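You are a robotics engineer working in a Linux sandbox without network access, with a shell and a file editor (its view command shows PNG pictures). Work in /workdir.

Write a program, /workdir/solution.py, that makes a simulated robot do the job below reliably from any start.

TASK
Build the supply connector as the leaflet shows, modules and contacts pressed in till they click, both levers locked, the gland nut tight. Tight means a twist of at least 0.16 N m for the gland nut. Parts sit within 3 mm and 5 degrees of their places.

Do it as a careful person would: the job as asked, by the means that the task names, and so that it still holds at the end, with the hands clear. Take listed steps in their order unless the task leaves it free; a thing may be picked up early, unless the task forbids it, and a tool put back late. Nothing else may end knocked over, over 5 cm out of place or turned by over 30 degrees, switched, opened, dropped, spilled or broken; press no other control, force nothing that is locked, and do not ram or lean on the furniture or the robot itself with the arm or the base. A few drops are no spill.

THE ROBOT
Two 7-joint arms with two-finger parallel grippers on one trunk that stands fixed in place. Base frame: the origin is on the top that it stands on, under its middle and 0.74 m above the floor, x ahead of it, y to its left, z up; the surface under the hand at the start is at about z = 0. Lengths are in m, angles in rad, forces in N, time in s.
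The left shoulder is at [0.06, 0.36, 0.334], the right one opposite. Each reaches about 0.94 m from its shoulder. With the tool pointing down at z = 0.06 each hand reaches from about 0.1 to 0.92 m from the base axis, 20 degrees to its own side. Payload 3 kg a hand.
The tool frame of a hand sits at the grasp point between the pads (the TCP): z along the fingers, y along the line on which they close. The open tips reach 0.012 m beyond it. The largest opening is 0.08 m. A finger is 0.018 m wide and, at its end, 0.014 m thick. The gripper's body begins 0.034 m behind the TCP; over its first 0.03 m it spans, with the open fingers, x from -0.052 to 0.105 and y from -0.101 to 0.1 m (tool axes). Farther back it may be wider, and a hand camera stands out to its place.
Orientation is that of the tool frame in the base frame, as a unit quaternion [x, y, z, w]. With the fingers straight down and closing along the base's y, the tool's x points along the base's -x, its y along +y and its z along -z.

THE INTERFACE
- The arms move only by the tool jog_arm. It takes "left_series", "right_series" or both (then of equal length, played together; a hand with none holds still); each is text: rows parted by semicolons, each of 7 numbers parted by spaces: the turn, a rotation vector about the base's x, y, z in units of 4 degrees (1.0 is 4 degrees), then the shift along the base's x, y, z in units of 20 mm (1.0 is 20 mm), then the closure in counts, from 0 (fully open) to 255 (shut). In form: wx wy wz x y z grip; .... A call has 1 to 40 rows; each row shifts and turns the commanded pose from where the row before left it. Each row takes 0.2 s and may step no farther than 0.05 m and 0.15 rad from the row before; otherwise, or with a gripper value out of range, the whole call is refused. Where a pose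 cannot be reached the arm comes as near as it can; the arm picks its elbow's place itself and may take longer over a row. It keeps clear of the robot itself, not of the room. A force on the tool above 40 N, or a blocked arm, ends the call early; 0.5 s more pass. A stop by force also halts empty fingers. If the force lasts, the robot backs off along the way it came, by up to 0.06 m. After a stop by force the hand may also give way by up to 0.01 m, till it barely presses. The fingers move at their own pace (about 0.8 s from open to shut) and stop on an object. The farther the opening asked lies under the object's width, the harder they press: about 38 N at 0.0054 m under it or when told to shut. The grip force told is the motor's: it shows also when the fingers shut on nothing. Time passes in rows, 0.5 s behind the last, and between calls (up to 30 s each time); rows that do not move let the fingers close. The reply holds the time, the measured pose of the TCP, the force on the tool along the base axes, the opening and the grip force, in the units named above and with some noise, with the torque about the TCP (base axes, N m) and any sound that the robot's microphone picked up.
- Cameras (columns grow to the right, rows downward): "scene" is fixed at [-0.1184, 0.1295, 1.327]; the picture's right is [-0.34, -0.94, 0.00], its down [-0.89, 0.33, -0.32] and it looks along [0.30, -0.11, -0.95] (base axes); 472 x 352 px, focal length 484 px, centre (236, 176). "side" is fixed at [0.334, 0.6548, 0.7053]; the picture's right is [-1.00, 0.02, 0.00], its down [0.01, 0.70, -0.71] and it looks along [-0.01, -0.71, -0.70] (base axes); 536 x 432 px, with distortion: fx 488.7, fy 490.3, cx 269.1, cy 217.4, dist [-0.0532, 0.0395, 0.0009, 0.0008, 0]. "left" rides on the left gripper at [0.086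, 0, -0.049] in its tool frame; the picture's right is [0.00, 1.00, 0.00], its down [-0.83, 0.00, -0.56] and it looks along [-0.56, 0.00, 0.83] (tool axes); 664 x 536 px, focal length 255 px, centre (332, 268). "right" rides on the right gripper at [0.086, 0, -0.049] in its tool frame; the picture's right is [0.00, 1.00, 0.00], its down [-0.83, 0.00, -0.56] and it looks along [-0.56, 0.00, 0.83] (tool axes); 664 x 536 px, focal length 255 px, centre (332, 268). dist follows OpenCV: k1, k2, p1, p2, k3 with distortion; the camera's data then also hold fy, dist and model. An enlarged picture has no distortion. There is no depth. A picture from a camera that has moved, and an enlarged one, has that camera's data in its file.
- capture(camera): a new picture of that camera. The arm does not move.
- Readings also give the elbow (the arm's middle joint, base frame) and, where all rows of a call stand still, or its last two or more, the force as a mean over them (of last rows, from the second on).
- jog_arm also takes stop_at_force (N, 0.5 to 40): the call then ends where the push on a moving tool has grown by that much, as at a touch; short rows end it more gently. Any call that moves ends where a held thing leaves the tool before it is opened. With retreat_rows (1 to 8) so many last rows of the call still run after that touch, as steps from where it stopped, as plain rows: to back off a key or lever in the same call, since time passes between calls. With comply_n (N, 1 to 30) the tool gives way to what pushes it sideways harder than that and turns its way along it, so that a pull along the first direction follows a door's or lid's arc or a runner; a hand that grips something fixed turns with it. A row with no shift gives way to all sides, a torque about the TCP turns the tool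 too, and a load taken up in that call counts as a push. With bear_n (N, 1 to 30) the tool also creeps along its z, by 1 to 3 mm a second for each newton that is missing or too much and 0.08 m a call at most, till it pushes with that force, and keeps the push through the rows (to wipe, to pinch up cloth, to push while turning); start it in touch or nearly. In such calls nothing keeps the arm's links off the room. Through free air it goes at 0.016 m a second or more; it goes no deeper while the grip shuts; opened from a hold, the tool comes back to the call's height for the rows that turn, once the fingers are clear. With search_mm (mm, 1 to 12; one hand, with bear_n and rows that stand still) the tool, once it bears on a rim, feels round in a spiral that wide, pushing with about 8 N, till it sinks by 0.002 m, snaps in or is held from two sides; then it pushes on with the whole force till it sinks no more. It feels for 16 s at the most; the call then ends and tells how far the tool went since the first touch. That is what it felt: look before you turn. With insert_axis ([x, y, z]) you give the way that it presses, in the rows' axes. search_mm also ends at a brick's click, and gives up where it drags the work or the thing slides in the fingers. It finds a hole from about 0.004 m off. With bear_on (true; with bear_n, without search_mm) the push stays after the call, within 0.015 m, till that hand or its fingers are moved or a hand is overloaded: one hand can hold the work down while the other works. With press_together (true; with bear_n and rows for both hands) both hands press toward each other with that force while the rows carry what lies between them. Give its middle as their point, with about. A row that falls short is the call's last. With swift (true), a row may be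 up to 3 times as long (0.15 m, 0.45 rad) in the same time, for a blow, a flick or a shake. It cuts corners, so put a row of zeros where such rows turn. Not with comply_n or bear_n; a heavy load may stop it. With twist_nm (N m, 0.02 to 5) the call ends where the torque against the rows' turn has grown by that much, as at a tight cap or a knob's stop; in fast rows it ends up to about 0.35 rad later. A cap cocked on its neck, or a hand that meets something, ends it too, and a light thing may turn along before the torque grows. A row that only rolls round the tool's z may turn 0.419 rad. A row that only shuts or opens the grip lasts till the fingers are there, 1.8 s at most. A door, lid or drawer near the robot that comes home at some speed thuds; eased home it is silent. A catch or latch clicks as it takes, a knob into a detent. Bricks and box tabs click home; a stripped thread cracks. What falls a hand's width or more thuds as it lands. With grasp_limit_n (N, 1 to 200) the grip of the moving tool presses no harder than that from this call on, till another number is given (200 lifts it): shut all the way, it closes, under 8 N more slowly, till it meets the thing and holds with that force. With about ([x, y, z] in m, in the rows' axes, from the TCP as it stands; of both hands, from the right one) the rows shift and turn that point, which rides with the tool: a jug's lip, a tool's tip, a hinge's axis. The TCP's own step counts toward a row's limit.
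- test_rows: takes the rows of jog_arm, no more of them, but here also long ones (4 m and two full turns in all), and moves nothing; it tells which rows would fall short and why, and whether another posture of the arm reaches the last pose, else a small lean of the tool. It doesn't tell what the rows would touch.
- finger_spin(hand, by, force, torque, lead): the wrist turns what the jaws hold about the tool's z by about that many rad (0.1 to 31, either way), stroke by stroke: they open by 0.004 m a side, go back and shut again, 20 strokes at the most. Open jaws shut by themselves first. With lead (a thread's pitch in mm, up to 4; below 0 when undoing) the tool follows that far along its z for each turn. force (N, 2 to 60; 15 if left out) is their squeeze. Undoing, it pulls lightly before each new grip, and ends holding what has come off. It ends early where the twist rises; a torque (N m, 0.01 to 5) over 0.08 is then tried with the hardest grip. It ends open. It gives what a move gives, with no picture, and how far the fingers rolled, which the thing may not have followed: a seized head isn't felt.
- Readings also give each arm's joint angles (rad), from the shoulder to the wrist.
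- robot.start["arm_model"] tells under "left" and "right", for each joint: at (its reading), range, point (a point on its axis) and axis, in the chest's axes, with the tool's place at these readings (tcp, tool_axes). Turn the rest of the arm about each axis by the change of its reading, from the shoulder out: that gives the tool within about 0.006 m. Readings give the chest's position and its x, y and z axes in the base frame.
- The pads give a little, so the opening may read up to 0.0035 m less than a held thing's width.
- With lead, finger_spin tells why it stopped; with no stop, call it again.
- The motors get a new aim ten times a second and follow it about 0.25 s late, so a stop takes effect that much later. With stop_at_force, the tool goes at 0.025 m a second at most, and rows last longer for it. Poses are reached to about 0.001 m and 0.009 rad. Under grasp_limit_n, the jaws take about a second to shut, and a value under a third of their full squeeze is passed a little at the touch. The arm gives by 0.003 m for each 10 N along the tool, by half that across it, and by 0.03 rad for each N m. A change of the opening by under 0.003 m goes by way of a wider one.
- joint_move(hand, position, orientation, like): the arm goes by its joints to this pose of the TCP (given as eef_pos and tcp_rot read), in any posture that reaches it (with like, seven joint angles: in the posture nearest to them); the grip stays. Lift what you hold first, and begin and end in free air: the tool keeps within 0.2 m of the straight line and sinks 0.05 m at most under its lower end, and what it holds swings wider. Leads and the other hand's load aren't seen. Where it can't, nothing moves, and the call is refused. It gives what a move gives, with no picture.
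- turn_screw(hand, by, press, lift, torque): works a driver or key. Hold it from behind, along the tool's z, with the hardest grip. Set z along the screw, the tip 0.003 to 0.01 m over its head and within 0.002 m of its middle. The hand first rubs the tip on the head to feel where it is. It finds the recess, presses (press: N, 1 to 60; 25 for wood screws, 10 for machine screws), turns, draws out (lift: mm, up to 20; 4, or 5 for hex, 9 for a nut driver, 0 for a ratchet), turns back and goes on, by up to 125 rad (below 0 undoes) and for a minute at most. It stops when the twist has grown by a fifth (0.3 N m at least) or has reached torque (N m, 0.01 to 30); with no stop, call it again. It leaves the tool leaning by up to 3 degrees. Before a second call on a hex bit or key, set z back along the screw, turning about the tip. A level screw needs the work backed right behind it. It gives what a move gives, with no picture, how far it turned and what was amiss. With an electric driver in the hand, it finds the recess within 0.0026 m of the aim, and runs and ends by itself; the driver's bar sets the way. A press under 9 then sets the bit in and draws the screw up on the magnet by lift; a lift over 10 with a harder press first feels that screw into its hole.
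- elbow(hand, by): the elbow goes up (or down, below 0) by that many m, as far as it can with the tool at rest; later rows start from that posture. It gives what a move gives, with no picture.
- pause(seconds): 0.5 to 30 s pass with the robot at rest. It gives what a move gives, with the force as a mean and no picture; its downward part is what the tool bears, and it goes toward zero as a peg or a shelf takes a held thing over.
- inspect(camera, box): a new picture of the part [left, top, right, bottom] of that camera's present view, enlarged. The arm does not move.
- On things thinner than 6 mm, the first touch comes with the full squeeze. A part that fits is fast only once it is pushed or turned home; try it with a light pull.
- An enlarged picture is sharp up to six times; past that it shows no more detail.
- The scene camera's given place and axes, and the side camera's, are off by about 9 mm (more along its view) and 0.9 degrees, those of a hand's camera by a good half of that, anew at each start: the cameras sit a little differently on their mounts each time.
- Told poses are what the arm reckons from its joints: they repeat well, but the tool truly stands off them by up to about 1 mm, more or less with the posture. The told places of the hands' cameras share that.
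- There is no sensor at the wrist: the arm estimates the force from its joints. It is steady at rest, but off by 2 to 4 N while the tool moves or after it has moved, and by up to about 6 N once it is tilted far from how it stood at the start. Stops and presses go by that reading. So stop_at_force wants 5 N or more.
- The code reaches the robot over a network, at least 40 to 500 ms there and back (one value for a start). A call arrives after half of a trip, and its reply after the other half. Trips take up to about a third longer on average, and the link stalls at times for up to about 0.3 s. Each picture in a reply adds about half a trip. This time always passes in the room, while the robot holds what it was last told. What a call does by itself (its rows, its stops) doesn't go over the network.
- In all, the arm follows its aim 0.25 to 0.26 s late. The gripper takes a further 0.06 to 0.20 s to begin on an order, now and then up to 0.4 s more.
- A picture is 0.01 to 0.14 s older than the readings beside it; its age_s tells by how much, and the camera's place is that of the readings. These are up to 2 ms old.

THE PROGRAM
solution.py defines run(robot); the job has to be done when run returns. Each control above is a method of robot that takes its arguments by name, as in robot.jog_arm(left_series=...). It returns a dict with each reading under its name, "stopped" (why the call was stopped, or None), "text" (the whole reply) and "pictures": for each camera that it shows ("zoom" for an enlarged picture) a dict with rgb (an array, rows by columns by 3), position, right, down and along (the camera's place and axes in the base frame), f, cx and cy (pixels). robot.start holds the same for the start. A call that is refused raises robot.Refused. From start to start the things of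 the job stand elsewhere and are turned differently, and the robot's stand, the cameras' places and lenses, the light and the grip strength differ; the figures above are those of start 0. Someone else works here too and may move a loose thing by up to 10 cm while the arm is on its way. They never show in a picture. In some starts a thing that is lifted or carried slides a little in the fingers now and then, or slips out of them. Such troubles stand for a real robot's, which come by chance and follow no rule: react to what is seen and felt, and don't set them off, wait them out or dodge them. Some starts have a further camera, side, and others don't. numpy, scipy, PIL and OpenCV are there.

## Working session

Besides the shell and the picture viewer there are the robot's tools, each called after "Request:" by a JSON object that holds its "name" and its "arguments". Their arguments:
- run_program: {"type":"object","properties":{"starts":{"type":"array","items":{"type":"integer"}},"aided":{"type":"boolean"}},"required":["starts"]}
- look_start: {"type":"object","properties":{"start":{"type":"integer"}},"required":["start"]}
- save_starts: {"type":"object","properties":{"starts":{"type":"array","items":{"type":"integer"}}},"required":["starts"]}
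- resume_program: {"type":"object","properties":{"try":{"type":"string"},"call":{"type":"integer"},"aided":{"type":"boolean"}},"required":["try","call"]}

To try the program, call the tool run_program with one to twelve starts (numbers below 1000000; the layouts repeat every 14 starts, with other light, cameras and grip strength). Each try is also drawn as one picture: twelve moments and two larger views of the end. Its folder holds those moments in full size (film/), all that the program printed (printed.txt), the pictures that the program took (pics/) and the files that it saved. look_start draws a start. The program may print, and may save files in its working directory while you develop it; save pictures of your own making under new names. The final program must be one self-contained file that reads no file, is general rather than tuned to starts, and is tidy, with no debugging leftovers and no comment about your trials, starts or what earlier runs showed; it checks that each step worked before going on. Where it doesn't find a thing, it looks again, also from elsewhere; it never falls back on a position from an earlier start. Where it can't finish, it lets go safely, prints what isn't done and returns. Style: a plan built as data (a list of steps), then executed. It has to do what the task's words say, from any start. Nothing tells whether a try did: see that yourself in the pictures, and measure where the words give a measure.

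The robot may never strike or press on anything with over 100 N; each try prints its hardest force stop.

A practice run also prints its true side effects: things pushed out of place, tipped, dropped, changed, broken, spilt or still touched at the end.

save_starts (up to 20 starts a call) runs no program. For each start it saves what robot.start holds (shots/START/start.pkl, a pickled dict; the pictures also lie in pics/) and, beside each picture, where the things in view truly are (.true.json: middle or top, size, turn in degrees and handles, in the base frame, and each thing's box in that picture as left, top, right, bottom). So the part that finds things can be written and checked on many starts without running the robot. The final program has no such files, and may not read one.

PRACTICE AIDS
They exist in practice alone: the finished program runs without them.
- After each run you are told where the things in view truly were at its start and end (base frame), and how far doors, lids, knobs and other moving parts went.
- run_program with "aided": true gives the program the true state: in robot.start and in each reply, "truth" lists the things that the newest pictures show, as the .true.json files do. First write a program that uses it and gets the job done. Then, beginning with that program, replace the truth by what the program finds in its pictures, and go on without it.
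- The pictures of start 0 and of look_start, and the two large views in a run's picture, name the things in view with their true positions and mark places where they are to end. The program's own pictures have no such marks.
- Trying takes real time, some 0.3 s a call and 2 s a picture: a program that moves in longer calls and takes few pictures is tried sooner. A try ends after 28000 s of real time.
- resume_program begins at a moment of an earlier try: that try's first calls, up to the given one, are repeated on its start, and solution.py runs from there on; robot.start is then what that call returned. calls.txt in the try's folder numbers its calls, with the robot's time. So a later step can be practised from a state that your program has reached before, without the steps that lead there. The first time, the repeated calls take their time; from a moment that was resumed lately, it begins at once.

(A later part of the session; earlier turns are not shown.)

```bash
cd /workdir && ls && wc -l src/*.py w/*.py && cat w/build.sh && cat src/a_head.py src/b_kin.py
```

```text
pics
runs
shots
solution.py
src
start0
w
   150 src/a_head.py
   134 src/b_kin.py
   151 src/c_parts.py
   207 src/d_sight.py
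   123 src/e_paths.py
   239 src/f_cell.py
    25 src/g_survey.py
    97 src/h_grasps.py
   128 src/i_skills.py
    35 w/ba.py
    44 w/dbg.py
    64 w/dev.py
    36 w/e1.py
    25 w/e2.py
    12 w/e3.py
    24 w/e4.py
    19 w/k0.py
  1254 w/lib.py
    45 w/lib0.py
    37 w/meas.py
    21 w/mklay.py
    29 w/mock.py
    13 w/mont.py
    34 w/pfit.py
    13 w/stitch.py
     9 w/t1.py
     9 w/t10.py
    16 w/t11.py
     8 w/t12.py
    12 w/t13.py
    19 w/t14.py
    24 w/t2.py
    12 w/t3.py
    21 w/t4.py
    13 w/t5.py
     5 w/t6.py
    19 w/t7.py
     7 w/t8.py
     8 w/t9.py
    11 w/tail.py
    32 w/truth.py
  3184 total
#!/bin/bash
# build.sh            -> w/lib.py
# build.sh final      -> solution.py without hooks
# build.sh dev [file] -> solution.py with hooks (and a driver)
cd /workdir; cat src/[a-y]_*.py > w/lib.py
if [ "$1" = final ]; then cp w/lib.py solution.py; fi
if [ "$1" = dev ]; then cat w/lib.py w/dev.py $2 w/tail.py > solution.py; fi
"""Builds the supply connector shown on the leaflet with a two-armed robot.

The hand cameras are calibrated on the housing, the bench is surveyed, and the
plan (PLAN, at the end) is carried out step by step. Every part is found by
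fitting its shape to the edges in the pictures, is looked at again in the
fingers before it is fitted, and is checked in its place afterwards.
Lengths are in m, angles in rad, unless a name or a comment says otherwise.
"""
from dataclasses import dataclass, field
from itertools import product

import cv2
import numpy as np
from scipy import ndimage
from scipy.optimize import least_squares
from scipy.spatial.transform import Rotation

MM = 1e-3
DEG = np.pi / 180
X, Y, Z = np.eye(3)
HANDS = ("left", "right")


class Trouble(Exception):
    """A try did not work; the step may be tried again."""


# ---------------------------------------------------------------- geometry

def rot(axis, angle):
    """Rotation matrices about a unit axis, for one angle or an array of them."""
    cross = np.cross(np.eye(3), axis)
    angle = np.asarray(angle, float)[..., None, None]
    return np.eye(3) + np.sin(angle) * cross + (1 - np.cos(angle)) * (cross @ cross)


def turn(vector):
    return Rotation.from_rotvec(vector).as_matrix()


def turn_of(matrix):
    return Rotation.from_matrix(matrix).as_rotvec()


def unit(vector):
    return vector / np.maximum(np.linalg.norm(vector, axis=-1, keepdims=True), 1e-12)


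def angle_between(a, b):
    return float(np.arccos(np.clip(unit(a) @ unit(b), -1, 1)))


@dataclass
class Pose:
    p: np.ndarray = field(default_factory=lambda: np.zeros(3))
    R: np.ndarray = field(default_factory=lambda: np.eye(3))

    def __post_init__(self):
        self.p = np.array(self.p, float)

    def __mul__(self, other):
        return Pose(self.p + self.R @ other.p, self.R @ other.R)

    def __call__(self, points):
        return np.asarray(points) @ self.R.T + self.p

    def inv(self):
        return Pose(-self.R.T @ self.p, self.R.T)

    def shifted(self, shift):
        return Pose(self.p + shift, self.R)

    def turned(self, vector, about):
        return Pose(about + turn(vector) @ (self.p - about), turn(vector) @ self.R)

    def gap(self, other):
        """Distance and angle to another pose."""
        return np.linalg.norm(self.p - other.p), np.linalg.norm(turn_of(self.R @ other.R.T))


def pointing_down(yaw, lean=0.0, roll=0.0):
    """Tool axes with the fingers down; lean is about the closing line, roll across it."""
    return rot(Z, yaw) @ rot(Y, np.pi + lean) @ rot(X, roll)


class Solids:
    """Boxes and upright cylinders, each with a pose and half sizes."""

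    def __init__(self, items=()):
        self.items = list(items)
        self.p = np.array([pose.p for pose, _, _ in self.items]).reshape(-1, 3)
        self.R = np.array([pose.R for pose, _, _ in self.items]).reshape(-1, 3, 3)
        self.half = np.array([half for _, half, _ in self.items]).reshape(-1, 3)
        self.round = np.array([is_round for _, _, is_round in self.items], bool)

    def __add__(self, other):
        return Solids(self.items + other.items)

    def placed(self, pose):
        return Solids((pose * own, half, is_round) for own, half, is_round in self.items)

    def distance(self, points, horizon=np.inf):
        """Signed distance of each point to the nearest solid, exact up to the horizon."""
        flat = points.reshape(-1, 3)
        nearest = np.full(len(flat), horizon)
        reach = np.abs(self.R * self.half[:, None]).sum(2) + horizon
        for p, R, half, is_round, extent in zip(self.p, self.R, self.half, self.round, reach):
            near = np.flatnonzero(np.abs(flat[:, 2] - p[2]) < extent[2])
            near = near[(np.abs(flat[near, :2] - p[:2]) < extent[:2]).all(1)]
            if not len(near):
                continue
            local = (flat[near] - p) @ R
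            excess = np.abs(local) - half
            if is_round:
                excess = np.c_[np.hypot(local[:, 0], local[:, 1]) - half[0], excess[:, 2]]
            gap = np.linalg.norm(np.maximum(excess, 0), axis=1) + np.minimum(excess.max(1), 0)
            nearest[near] = np.minimum(nearest[near], gap)
        return nearest.reshape(points.shape[:-1])

    def hide(self, points, eye, shrink=0.3 * MM):
        """Whether a solid lies between each point and the eye."""
        half = self.half[:, None] - shrink
        start = (eye - self.p)[:, None] @ self.R
        ray = (points - eye) @ self.R + 1e-12
        one, other = (-half - start) / ray, (half - start) / ray
        enter, leave = np.minimum(one, other).max(2), np.maximum(one, other).min(2)
        if self.round.any():
            k = self.round
            a, b = (ray[k, :, :2] ** 2).sum(2), (ray[k, :, :2] * start[k, :, :2]).sum(2)
            root = np.sqrt(np.maximum(b * b - a * ((start[k, :, :2] ** 2).sum(2) - half[k, :, 0] ** 2), 0))
            enter[k], leave[k] = np.maximum(enter[k], (-b - root) / a), np.minimum(leave[k], (-b + root) / a)
        return ((enter < leave) & (enter < 1) & (leave > 0)).any(0)

    def near_line(self, a, b, width):
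        """The solids that may come within a width of the line from a to b."""
        along = np.clip((self.p - a) @ (b - a) / max((b - a) @ (b - a), 1e-12), 0, 1)
        gap = np.linalg.norm(a + along[:, None] * (b - a) - self.p, axis=1) - np.linalg.norm(self.half, axis=1)
        return Solids(item for item, is_near in zip(self.items, gap < width) if is_near)


def block(x, y, z):
    """A box from its extents in mm; a single number stands for plus and minus that."""
    low, high = np.array([e if np.ndim(e) else (-e, e) for e in (x, y, z)], float).T * MM
    return Solids([(Pose((low + high) / 2), (high - low) / 2, False)])


def post(radius, z, at=(0, 0)):
    """An upright cylinder, in mm."""
    centre = np.array([*at, (z[0] + z[1]) / 2]) * MM
    return Solids([(Pose(centre), np.array([radius, radius, (z[1] - z[0]) / 2]) * MM, True)])


# -------------------------------------------------------------------- arms

JOINT_LOW = np.array([-2.862, -1.728, -2.862, 0.105, -2.862, -0.576, -3.648])
JOINT_HIGH = np.array([2.862, 1.728, 2.862, 3.037, 2.862, 3.124, 2.077])
SHOULDER = np.array([0.06, -0.36, 0.334])
UPPER_ARM = np.array([0.0825, 0, 0.316])
FOREARM = np.array([-0.0825, 0, 0.384])
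WRIST = np.array([-0.088, 0, 0.2068])
MIRROR = {"right": np.array([1.0, 1, 1]), "left": np.array([1.0, -1, 1])}
CAMERA = Pose([0.08585, 0, -0.04947], rot(Y, -34.21 * DEG) @ rot(Z, 90 * DEG))


def beads(a, b, radius, count):
    """Spheres (x, y, z, radius) along a line given in mm."""
    return np.c_[np.linspace(a, b, count), np.full(count, radius)] * MM


LINK_SPHERES = [
    np.r_[beads((0, 0, -190), (0, -35, -75), 57, 3), beads((0, -70, 0), (0, -40, 0), 60, 2)],
    np.r_[beads((0, 70, 0), (0, 40, 0), 60, 2), beads((0, 35, 75), (0, 0, 160), 57, 3)],
    np.r_[beads((0, 0, -110), (0, 0, -70), 57, 2), beads((42, 35, -35), (82, 55, 0), 57, 2)],
    np.r_[beads((0, -55, 0), (-42, -35, 40), 57, 2), beads((-82, 0, 80), (-82, 0, 120), 57, 2)],
    np.r_[beads((0, 0, -230), (0, 15, -205), 56, 2), beads((0, 62, -170), (0, 92, -60), 36, 5),
          beads((0, 80, 0), (0, 50, 0), 52, 2)],
    np.r_[beads((0, 0, 0), (-45, 0, 0), 50, 2), beads((-88, 0, -45), (-88, 0, 25), 48, 3)],
    np.r_[beads((0, 0, -140), (0, 0, -140), 50, 1), beads((0, -72, -115), (0, 72, -115), 33, 4),
          beads((0, -72, -65), (0, 72, -65), 35, 4), beads((-38, 0, -58), (92, 0, -62), 22, 4),
          beads((0, -45, -8), (0, 45, -8), 22, 4)],
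]
LINK_OF = np.concatenate([np.full(len(spheres), link) for link, spheres in enumerate(LINK_SPHERES)])
LINK_RADII = np.concatenate(LINK_SPHERES)[:, 3]
HAND_SPHERES = np.concatenate([
    beads((0, 0, -150), (0, 0, -125), 46, 2), beads((0, -78, -122), (0, 78, -122), 24, 6),
    beads((0, -80, -80), (0, 80, -80), 25, 8), beads((0, -30, -80), (0, 30, -80), 32, 3),
    *[beads((x, -91, -46), (x, 91, -46), 12, 14) for x in (-9, 9)],
    *[beads((-43, y, -68), (-43, y, -51), 11, 2) for y in (-9, 9)],
    beads((35, 0, -86), (70, 0, -72), 9, 3), beads((92, -4, -62), (92, 4, -62), 18, 2)])
FINGER_SPHERES = np.concatenate([
    *[beads((x, y, -2), (x, y, 9), 3.6, 4) for x in (-5.6, 0, 5.6) for y in (3.5, 11)],
    *[beads((x, 13, -8), (x, 20, -21), 5, 4) for x in (-5, 5)], beads((0, 16, -27), (0, 16, -27), 11, 1)])


def link_frames(hand, q):
    """Origins and axes of the six links and the tool for joint angles q (..., 7)."""
    axes, R = [], np.eye(3)
    for joint, axis in enumerate((Z, Y, Z, Y, Z, Y, Z)):
        R = R @ rot(axis, q[..., joint])
        axes.append(R)
    shoulder = np.broadcast_to(SHOULDER, q.shape[:-1] + (3,))
    elbow = shoulder + axes[2] @ UPPER_ARM
    wrist = elbow + axes[3] @ FOREARM
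    origins = [shoulder, shoulder, shoulder + axes[2][..., 2] * UPPER_ARM[2], elbow, wrist, wrist,
               wrist + axes[5] @ WRIST]
    return [(p * MIRROR[hand], R * MIRROR[hand][:, None]) for p, R in zip(origins, axes)]


def tool_frames(hand, q):
    p, R = link_frames(hand, q)[-1]
    return p, R * MIRROR[hand]


def postures(hand, tool, count=90, last_joint=None):
    """Joint angles that put the tool at a pose, for a spread of angles of the last joint."""
    mirror = MIRROR[hand]
    q7 = np.linspace(JOINT_LOW[6], JOINT_HIGH[6], count) if last_joint is None else last_joint
    R6 = (tool.R * np.outer(mirror, mirror)) @ rot(Z, -q7)
    back = np.einsum("nji,nj->ni", R6, SHOULDER - tool.p * mirror + R6 @ WRIST)
    upper, fore = np.linalg.norm(UPPER_ARM), np.linalg.norm(FOREARM)
    cos_elbow = ((back ** 2).sum(1) - upper ** 2 - fore ** 2) / (2 * upper * fore)
    q4 = np.arccos(np.clip(cos_elbow, -1, 1)) + np.arctan2(*UPPER_ARM[::2]) - np.arctan2(*FOREARM[::2])
    seen = -(rot(Y, -q4) @ UPPER_ARM + FOREARM)
    sin_q5 = -back[:, 1] / seen[:, 0]
    valid = (np.abs(cos_elbow) < 1) & (np.abs(sin_q5) < 1)
    near = np.arcsin(np.clip(sin_q5, -1, 1))
    found = []
    for q5 in (near, np.copysign(np.pi, near) - near):
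        q6 = np.arctan2(seen[:, 0] * np.cos(q5), seen[:, 2]) - np.arctan2(back[:, 0], back[:, 2])
        q6 = (q6 + 1) % (2 * np.pi) - 1
        R3 = R6 @ rot(Y, -q6) @ rot(Z, -q5) @ rot(Y, -q4)
        for sign in (1, -1):
            q1 = np.arctan2(sign * R3[:, 1, 2], sign * R3[:, 0, 2])
            q2 = sign * np.arccos(np.clip(R3[:, 2, 2], -1, 1))
            q3 = np.arctan2(sign * R3[:, 2, 1], -sign * R3[:, 2, 0])
            found.append(np.c_[q1, q2, q3, q4, q5, q6, q7][valid])
    q = np.concatenate(found)
    return q[joint_room(q) > 0]


def joint_room(q):
    return np.minimum(q - JOINT_LOW, JOINT_HIGH - q).min(-1)


def follow(hand, q, tool):
    """Moves postures q (n, 7) as little as possible to a nearby tool pose; also tells which got there."""
    q = q.copy()
    twist = MIRROR[hand].prod()
    for _ in range(6):
        frames = link_frames(hand, q)
        p, R = frames[-1][0], frames[-1][1] * MIRROR[hand]
        error = np.c_[tool.p - p, 0.5 * np.cross(R.transpose(0, 2, 1), tool.R.T).sum(1)]
        axes = np.stack([R_[..., k] for (_, R_), k in zip(frames, (2, 1, 2, 1, 2, 1, 2))], 1) * twist
        levers = p[:, None] - np.stack([origin for origin, _ in frames], 1)
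        jacobian = np.concatenate([np.cross(axes, levers), axes], 2)
        normal = jacobian.transpose(0, 2, 1) @ jacobian + 1e-4 * np.eye(6)
        q += np.clip((jacobian @ np.linalg.solve(normal, error[..., None]))[..., 0], -0.3, 0.3)
    return q, (np.linalg.norm(error[:, :3], axis=1) < MM) & (np.linalg.norm(error[:, 3:], axis=1) < 0.01)


def finger_spheres(opening):
    one = FINGER_SPHERES + [0, opening / 2, 0, 0]
    return np.r_[one, one * [1, -1, 1, 1]]


def carried(spheres, p, R):
    """Centres of spheres that ride on frames p (..., 3), R (..., 3, 3)."""
    return p[..., None, :] + spheres[:, :3] @ np.swapaxes(R, -1, -2)


def arm_spheres(frames):
    """Centres (..., n, 3) of the spheres round an arm's links and, roughly, its hand."""
    return np.concatenate([carried(spheres, p, R) for spheres, (p, R) in zip(LINK_SPHERES, frames)], -2)


def robot_body():
    """The arms' feet and the stand between them."""
    mast = Solids([(Pose([-0.085, 0, 0.51], rot(Y, -0.19)), np.array([0.016, 0.016, 0.42]), True)])
    body = post(48, (0, 90)) + block((-110, 69), 26, (84, 108)) + mast
    for side in (360, -360):
        body += post(70, (0, 60), (60, side)) + post(60, (0, 145), (60, side))
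        body += block((-95, 40), (side - 95, side + 95), (0, 20))
        body += block((-85, 30), (side - 65, side + 65), (0, 85))
    return body
```

```bash
cd /workdir && cat src/c_parts.py src/d_sight.py
```

```text
# ------------------------------------------------------------------- parts
# Every part has its origin in the middle of its foot and the housing's axes
# when it is fitted: x across the housing, y along it towards the red key.

def outline(x, y, z):
    """The four level edges of a rectangle, in mm."""
    (x0, x1), (y0, y1) = (e if np.ndim(e) else (-e, e) for e in (x, y))
    corners = np.array([[x0, y0, z], [x1, y0, z], [x1, y1, z], [x0, y1, z]])
    return np.stack([corners, np.roll(corners, -1, 0)], 1) * MM


def uprights(lower, upper):
    return np.stack([lower[:, 0], upper[:, 0]], 1)


def cuboid(x, y, z):
    lower, upper = outline(x, y, z[0]), outline(x, y, z[1])
    return np.r_[lower, upper, uprights(lower, upper)]


def polygon(radius, z, sides=24, at=(0, 0), phase=0.0):
    angles = phase + np.arange(sides) * 2 * np.pi / sides
    corners = np.c_[at[0] + radius * np.cos(angles), at[1] + radius * np.sin(angles), np.full(sides, z)]
    return np.stack([corners, np.roll(corners, -1, 0)], 1) * MM


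def walls(outer, inner, z):
    """Four boxes that enclose an opening; outer and inner are half sizes in mm."""
    boxes = Solids()
    for sign in (-1, 1):
        boxes += block(sorted((sign * inner[0], sign * outer[0])), outer[1], z)
        boxes += block(outer[0], sorted((sign * inner[1], sign * outer[1])), z)
    return boxes


@dataclass
class Shape:
    solids: Solids
    edges: np.ndarray
    barrels: tuple = ()     # (radius, z0, z1) in mm of round walls, whose outline depends on the view
    symmetry: int = 2       # how many turns about z leave it the same; 0 for round

    def __post_init__(self):
        corners = self.edges.reshape(-1, 3)
        self.middle = (corners.min(0) + corners.max(0)) / 2
        self.radius = np.linalg.norm(corners - self.middle, axis=1).max()
        points = np.concatenate([np.linspace(a, b, int(np.linalg.norm(b - a) / 0.015) + 2) for a, b in self.edges])
        self.skin = points[np.unique(np.round(points / (8 * MM)), axis=0, return_index=True)[1]]

    def lines(self, eye):
        """The edges and the outlines of the round walls as seen from a point, in the part's own axes."""
        lines = [self.edges]
        for radius, *heights in self.barrels:
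            spread = np.arccos(min(1, radius * MM / max(np.hypot(*eye[:2]), MM)))
            for angle in np.arctan2(eye[1], eye[0]) + np.array([-spread, spread]):
                lines.append(np.array([[[radius * np.cos(angle), radius * np.sin(angle), z] for z in heights]]) * MM)
        return np.concatenate(lines)


MODULES = ("beige module", "blue module", "black module", "green module", "orange module", "white module")
POCKET_PITCH = 20.6 * MM
HOLE_OFFSET = 7.5 * MM


def module_shape(columns=0, rows=0, bore=0.0):
    edges = [cuboid(15, 9, (0.7, 35.4)), outline(14.4, 8.4, 36)]
    for column, row in product(range(columns), range(rows)):
        edges.append(polygon(bore, 36.1, 8, (26.6 * ((column + 0.5) / columns - 0.5), 14.6 * ((row + 0.5) / rows - 0.5))))
    return Shape(block(15, 9, (0, 35.4)) + block(14.4, 8.4, (0, 36)), np.concatenate(edges))


def frame_shape():
    solids = walls((19.3, 64.8), (15.3, 60.8), (0, 16.5)) + block(19.3, 64.8, (0, 3))
    solids += walls((19.3, 64.8), (16.8, 62.3), (0, 18)) + block((-19.3, 0), (64, 72.8), (0, 18))
    edges = [cuboid(19.3, 64.8, (0, 18)), outline(16.7, 62.3, 18), cuboid((-19.3, -0.2), (64.8, 72.8), (0, 18))]
    for y in np.arange(-2, 3) * POCKET_PITCH / MM:
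        solids += block(19.3, (y - 1, y + 1), (0, 16.4))
        edges.append(outline(15.3, (y - 1, y + 1), 16.2)[::2])
    return Shape(solids, np.concatenate(edges), symmetry=1)


def housing_shape():
    solids = block(58.8, 133.8, (0, 10)) + block(60, 135, (0, 8)) + block(29, 82.6, (0, 34))
    solids += block(27, 80.6, (0, 36)) + block(22, 75, (36, 40)) + walls((23, 76.6), (20, 73.6), (36, 47.6))
    solids += block((1, 20), (65.6, 73.6), (36, 47.6)) + block(20, (-73.6, -65.6), (36, 47.6))
    edges = [outline(58.8, 133.8, 10), outline(60, 135, 0.5), outline(29, 82.6, 10), outline(29, 82.6, 34),
             outline(27, 80.6, 36), outline(23, 76.6, 47.4), outline(20, (-65.6, 73.6), 47.4),
             outline((1, 20), (65.6, 73.6), 47.5)]
    edges += [outline((-51.2, -42.4), (y - 8.7, y + 8.7), 10.1) for y in (np.arange(6) - 2.5) * 20.6]
    edges += [polygon(4.3, 10.7, 8, (x, y)) for x in (-48, 48) for y in (-120.3, 120.3)]
    return Shape(solids, np.concatenate(edges), symmetry=1)


def nut_shape():
    lower, upper = polygon(19.63, 0, 6, phase=30 * DEG), polygon(19.63, 14, 6, phase=30 * DEG)
    solids = post(16.4, (0, 22)) + post(14.5, (0, 25)) + post(11, (0, 26))
    for sixth in range(3):
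        solids += block(17, 9.8, (0, 14)).placed(Pose(R=rot(Z, sixth * 60 * DEG)))
    edges = np.r_[lower, upper, uprights(lower, upper), polygon(15.2, 24.5), polygon(6, 26, 16)]
    return Shape(solids, edges, ((16.6, 14, 21),), 6)


def hood_shape():
    solids = block(27.7, 81.2, (0, 62.6)) + block(25.2, 78.7, (0, 66)) + post(13.9, (66, 80))
    solids += block(35, (57, 63), (13, 19)) + block(35, (-63, -57), (13, 19))
    edges = np.r_[cuboid(27.7, 81.2, (0, 62.8)), outline(24.7, 78.2, 66), polygon(13.9, 80), polygon(11, 80)]
    return Shape(solids, edges, ((13.9, 67, 79),))


def lever_solids(side, angle):
    """One locking lever, raised from its open position by an angle; side is +1 at the key's end."""
    roller = post(7, (-30, 30)).placed(Pose([0, 58 * MM, 3 * MM], rot(Y, 90 * DEG)))
    solids = roller
    for x in ((29, 33.5), (-33.5, -29)):
        solids += block(x, (-6, 60), 7)
        solids += block(x, (0, 38), 4.5).placed(Pose([0, 52 * MM, 4 * MM], rot(X, 134 * DEG)))
    return solids.placed(Pose(R=rot(Z, (1 - side) * 90 * DEG)) * Pose([0, 60 * MM, 23 * MM], rot(X, angle)))


SHAPES = {
    "housing": housing_shape(),
    "frame": frame_shape(),
    "module": module_shape(),
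    "beige module": module_shape(6, 3, 0.9),
    "blue module": module_shape(3, 1, 2.5),
    "green module": module_shape(4, 2, 1.15),
    "orange module": module_shape(3, 2, 1.55),
    "white module": module_shape(2, 1, 3.05),
    "black module": Shape(block(15, 9, (0, 36)), np.r_[cuboid(15, 9, (1, 36)), outline((2, 13), 5.5, 36),
                                                        outline((-13, -2), 5.5, 36)]),
    "contact": Shape(post(5.5, (14, 33.4)) + post(4, (0, 34)),
                     np.r_[polygon(3.65, 34, 12), polygon(5.5, 33.1, 16), polygon(5.5, 14, 16), polygon(3.8, 0.3, 12)],
                     ((5.5, 14, 33), (4, 1, 14)), 0),
    "gasket": Shape(walls((28.6, 82.1), (23.4, 76.9), (0, 6)),
                    np.r_[cuboid(28.6, 82.1, (0, 6)), outline(23.4, 76.9, 4.6), outline(23.4, 76.9, 1.4)]),
    "hood": hood_shape(),
    "plug": Shape(post(9.4, (0, 23.5)), np.r_[polygon(9.4, 1.2), polygon(9.4, 22.6), polygon(8, 24)],
                  ((9.4, 2, 22),), 0),
    "nut": nut_shape(),
    "rack": Shape(block(20, 45, (0, 5)) + block(9, (13, 31), (0, 17)) + block(9, (-31, -13), (0, 17)),
                  np.concatenate([cuboid(20, 45, (0, 4.5))] + [
                      np.r_[outline(9, (y - 9, y + 9), 17), outline(5.4, (y - 5.4, y + 5.4), 17)] for y in (-22, 22)])),
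    "rest": Shape(block(40, (47, 57), (0, 10)) + block(40, (-57, -47), (0, 10)) + block(6, 47, (0, 4)),
                  np.r_[cuboid(40, (47, 57), (0, 9.5)), cuboid(40, (-57, -47), (0, 9.5)), outline(6, 47, 4)[1::2]]),
    "tray": Shape(block(75, 115, (0, 4)) + walls((75, 115), (71, 111), (0, 12)),
                  np.r_[cuboid(75, 115, (0, 12)), outline(71, 111, 12), outline(71, 111, 4)]),
    "leaflet": Shape(block((0, 6), 210, (0, 297)).placed(Pose(R=rot(Y, 26.8 * DEG))) + block((125, 195), 210, (0, 250)),
                     Pose(R=rot(Y, 26.8 * DEG))(cuboid((0, 0), 210, (0, 297))[[1, 5, 8, 10]]), symmetry=1),
}


# ------------------------------------------------------------------- sight

class View:
    """A picture with the pose of its camera (axes: right, down, along) and what hides parts of it."""

    def __init__(self, picture, mount=None, blinds=None):
        axes = np.array([picture[key] for key in ("right", "down", "along")], float).T
        self.told = Pose(picture["position"], Rotation.from_matrix(axes).as_matrix())
        self.pose = self.told * (mount or Pose())
        self.rgb = np.ascontiguousarray(picture["rgb"])
        self.f, self.centre = picture["f"], np.array([picture["cx"], picture["cy"]]) - 0.5
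        self.size = np.array(self.rgb.shape[1::-1])
        self.blinds = blinds or Solids()
        self.levels = {}

    def project(self, points):
        local = (np.asarray(points) - self.pose.p) @ self.pose.R
        return local[..., :2] / np.maximum(local[..., 2:], 1e-3) * self.f + self.centre

    def rays(self, pixels):
        flat = (np.asarray(pixels, float) - self.centre) / self.f
        return np.concatenate([flat, np.ones_like(flat[..., :1])], -1) @ self.pose.R.T

    def holds(self, points, border=2):
        pixels = self.project(points)
        return ((pixels >= border) & (pixels < self.size - 1 - border)).all(-1)

    def pixel_size(self, point):
        return max((point - self.pose.p) @ self.pose.R[:, 2], 0.02) / self.f

    def sample(self, pixels, level=0):
        """Colours at an array of pixels, from the picture shrunk to a half so many times."""
        if level not in self.levels:
            image = cv2.GaussianBlur(self.rgb, (0, 0), 0.6)
            for _ in range(level):
                image = cv2.pyrDown(image)
            self.levels[level] = image.astype(np.float32)
        if not pixels.size:
            return np.zeros(pixels.shape[:-1] + (3,))
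        grid = (pixels.reshape(len(pixels), -1, 2) / 2 ** level).astype(np.float32)
        colours = cv2.remap(self.levels[level], grid, None, cv2.INTER_LINEAR, borderMode=cv2.BORDER_REPLICATE)
        return colours.reshape(pixels.shape[:-1] + (3,))


class Marks:
    """Short pieces of a shape's edges in one view, each with the picture's edges beside it.

    Offsets across a piece count in steps of `step` pixels. `slope` tells how far
    each piece moves when the shape shifts (three numbers) and turns about its middle (three more).
    """
    STEPS = 12
    FINEST = 0.18 * MM

    def __init__(self, view, shape, pose, others, reach):
        middle = pose(shape.middle)
        pixel = view.pixel_size(middle)
        least = max(1.0, self.FINEST / pixel)
        self.step = max(least, reach / pixel / (self.STEPS - 2))
        self.coarseness = self.step / least
        lines = pose(shape.lines(pose.inv()(view.pose.p)))
        lengths = np.linalg.norm(np.diff(view.project(lines), axis=1)[:, 0], axis=1) * (
            ((lines - view.pose.p) @ view.pose.R[:, 2]).min(1) > 0.01)
        piece = np.clip(shape.radius / pixel / 8, 4 * self.step, 12 * self.step)
        counts = np.minimum(np.ceil(lengths / piece), 60).astype(int)
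        self.line = np.repeat(np.arange(len(lines)), counts)
        share = (np.arange(counts.sum()) - (np.cumsum(counts) - counts)[self.line] + 0.5) / counts[self.line]
        span = (lines[:, 1] - lines[:, 0])[self.line]
        points = lines[self.line, 0] + span * share[:, None]
        screens = shape.solids.placed(pose) + (others + view.blinds).near_line(view.pose.p, middle, shape.radius)
        seen = view.holds(points, 3 * self.step)
        self.total = max(len(points), 1)
        seen[seen] = ~screens.hide(points[seen] + unit(view.pose.p - points[seen]) * 1.5 * MM, view.pose.p)
        self.line, self.points, span = self.line[seen], points[seen], (span / counts[self.line, None])[seen]
        self.pixels = view.project(self.points)
        along = view.project(self.points + span / 2) - view.project(self.points - span / 2)
        self.weight = np.minimum(np.linalg.norm(along, axis=1) / piece, 1)
        self.across = unit(along)[:, ::-1] * [1, -1]
        local = (self.points - view.pose.p) @ view.pose.R
        outward = np.c_[self.across, -(self.across * local[:, :2]).sum(1) / local[:, 2]]
        push = outward * view.f / self.step / local[:, 2:] @ view.pose.R.T
        self.slope = np.c_[push, np.cross(self.points - middle, push)]
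        self.strength, self.offset = self.edges_beside(view, along)

    def edges_beside(self, view, along):
        """Strength (0 to 1) and exact offset of the edge at each step across each piece."""
        offsets = np.arange(-self.STEPS - 2, self.STEPS + 3)
        grid = (self.pixels[:, None, None] + np.linspace(-0.4, 0.4, 7)[:, None, None] * along[:, None, None]
                + offsets[:, None] * self.step * self.across[:, None, None])
        colours = view.sample(grid, int(np.log2(self.step) + 0.3))
        change = (colours[:, :, 2:] - colours[:, :, :-2]) / (colours[:, :, 1:-1].mean((1, 3), keepdims=True) + 40)
        contrast = np.linalg.norm(change.mean(1), axis=2)
        doubt = np.linalg.norm(change.std(1), axis=2)[:, 1:-1] + 0.02
        before, peak, after = contrast[:, :-2], contrast[:, 1:-1], contrast[:, 2:]
        strength = (peak > before) * (peak >= after) * peak ** 2 / (peak ** 2 + (1.5 * doubt) ** 2)
        shift = 0.5 * (after - before) / np.maximum(2 * peak - before - after, 1e-6)
        return strength, offsets[2:-2] + np.clip(shift, -0.5, 0.5)


class Match:
    """The marks of several views as functions of a few common unknowns, each of the order of one."""

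    def __init__(self, marks, freedoms):
        self.slope = np.concatenate([m.slope @ freedom for m, freedom in zip(marks, freedoms)])
        self.strength, self.offset, self.weight = (
            np.concatenate([getattr(m, key) for m in marks]) for key in ("strength", "offset", "weight"))

    def nearness(self, moved, blur):
        return self.strength * np.exp(-0.5 * ((self.offset - moved[:, None]) / blur) ** 2)

    def support(self, values, blur=0.8):
        """For each mark, how well an edge of the picture lies on it (0 to 1)."""
        return self.nearness(self.slope @ values, blur).max(1)

    def search(self, count):
        """Some of many values spread over the whole range that suit the pictures best."""
        steps = np.arange(-Marks.STEPS - 1, Marks.STEPS + 1.1, 0.5)
        table = np.stack([self.nearness(np.full(len(self.weight), s), 1.0).max(1) for s in steps], 1)
        table = (table * self.weight[:, None]).astype(np.float32)
        values = np.random.default_rng(0).uniform(-1, 1, (1000 * self.slope.shape[1], self.slope.shape[1]))
        values[0] = 0
        columns = np.clip(values @ self.slope.T * 2 + len(steps) / 2, 0, len(steps) - 1).astype(int)
        scores = table[np.arange(len(table)), columns].sum(1)
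        return values[np.argsort(-scores)[:count]]

    def refine(self, values, blurs=(1.5, 1.2, 1.0, 0.8, 0.7, 0.7)):
        for blur in blurs:
            near = self.nearness(self.slope @ values, blur) ** 2
            aim = (near * self.offset).sum(1) / (near.sum(1) + 1e-12)
            weight = self.weight * near.sum(1) / (near.sum(1) + 0.05) / blur ** 2
            normal = self.slope.T @ (self.slope * weight[:, None]) + np.eye(len(values))
            values = np.linalg.solve(normal, self.slope.T @ (weight * aim))
        return values

    def best(self, count):
        """The best values that differ from each other, at most so many."""
        found = sorted(map(self.refine, self.search(4 * count)), key=lambda values: -self.support(values) @ self.weight)
        kept = []
        for values in found:
            if all(np.abs(self.slope @ (values - other)).mean() > 0.5 for other in kept):
                kept.append(values)
        return kept[:count]


def freedom(shifts=(), turns=()):
    """The ways in which a part may be off: shifts and turns as vectors, each as long as its range."""
    return np.array([[*shift, 0, 0, 0] for shift in shifts] + [[0, 0, 0, *axis] for axis in turns]).T


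def on_the_level(reach, yaw):
    return freedom([X * reach, Y * reach], [Z * yaw])


def moved(pose, shape, twist):
    return pose.turned(twist[3:], pose(shape.middle)).shifted(twist[:3])


@dataclass
class Fit:
    pose: Pose
    share: float        # of the edges that should show, how much does
    amount: float       # how many pieces of edge should show


def fit_shape(views, shape, pose, ways, others=Solids(), finest=0.0, guesses=1):
    """Moves a shape in the given ways until its edges lie on those of the pictures, from coarse to fine."""
    reach = 1.2 * np.linalg.norm(np.r_[ways[:3], ways[3:] * shape.radius], axis=0).max()
    marks = [Marks(view, shape, pose, others, reach) for view in views]
    match = Match(marks, [ways] * len(marks))
    if match.weight.sum() < 2:
        return Fit(pose, 0.0, 0.0)
    coarseness = max(m.coarseness for m in marks)
    if guesses:
        fits = [fit_shape(views, shape, moved(pose, shape, ways @ values), ways / 3, others, finest, int(coarseness > 3))
                for values in match.best(guesses)]
        return max(fits, key=lambda fit: fit.share)
    values = match.refine(np.zeros(ways.shape[1]))
    pose = moved(pose, shape, ways @ values)
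    if coarseness > 1 and reach > finest:
        return fit_shape(views, shape, pose, ways / 3, others, finest, 0)
    return Fit(pose, match.support(values) @ match.weight / match.weight.sum(), match.weight.sum())


def any_way(reach, angle):
    return freedom(np.eye(3) * reach, np.eye(3) * angle)


def fit_mount(views, poses, points):
    """How a camera sits on its hand and where a level thing stands, from where it seems to be in some views."""
    seen = [view.project(pose(points)) for view, pose in zip(views, poses)]
    spread = np.r_[4 * MM, 4 * MM, 8 * MM, [0.5 * DEG] * 3, 0.02, 0.02, 0.7 * MM, 0.1]

    def unpacked(values):
        shift, angles, place, yaw = np.split(values * spread, (3, 6, 9))
        heading = np.arctan2(*poses[0].R[1::-1, 0])
        return Pose(shift, turn(angles)), Pose(poses[0].p * [1, 1, 0] + place, rot(Z, heading + yaw[0]))

    def errors(values):
        mount, pose = unpacked(values)
        for view in views:
            view.pose = view.told * mount
        return np.concatenate([values] + [(view.project(pose(points)) - pixels).ravel()
                                          * view.pixel_size(pose.p) / (0.3 * MM) for view, pixels in zip(views, seen)])

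    values = least_squares(errors, np.zeros(len(spread))).x
    return *unpacked(values), np.abs(errors(values)[len(spread):]).max() * 0.3 * MM
```

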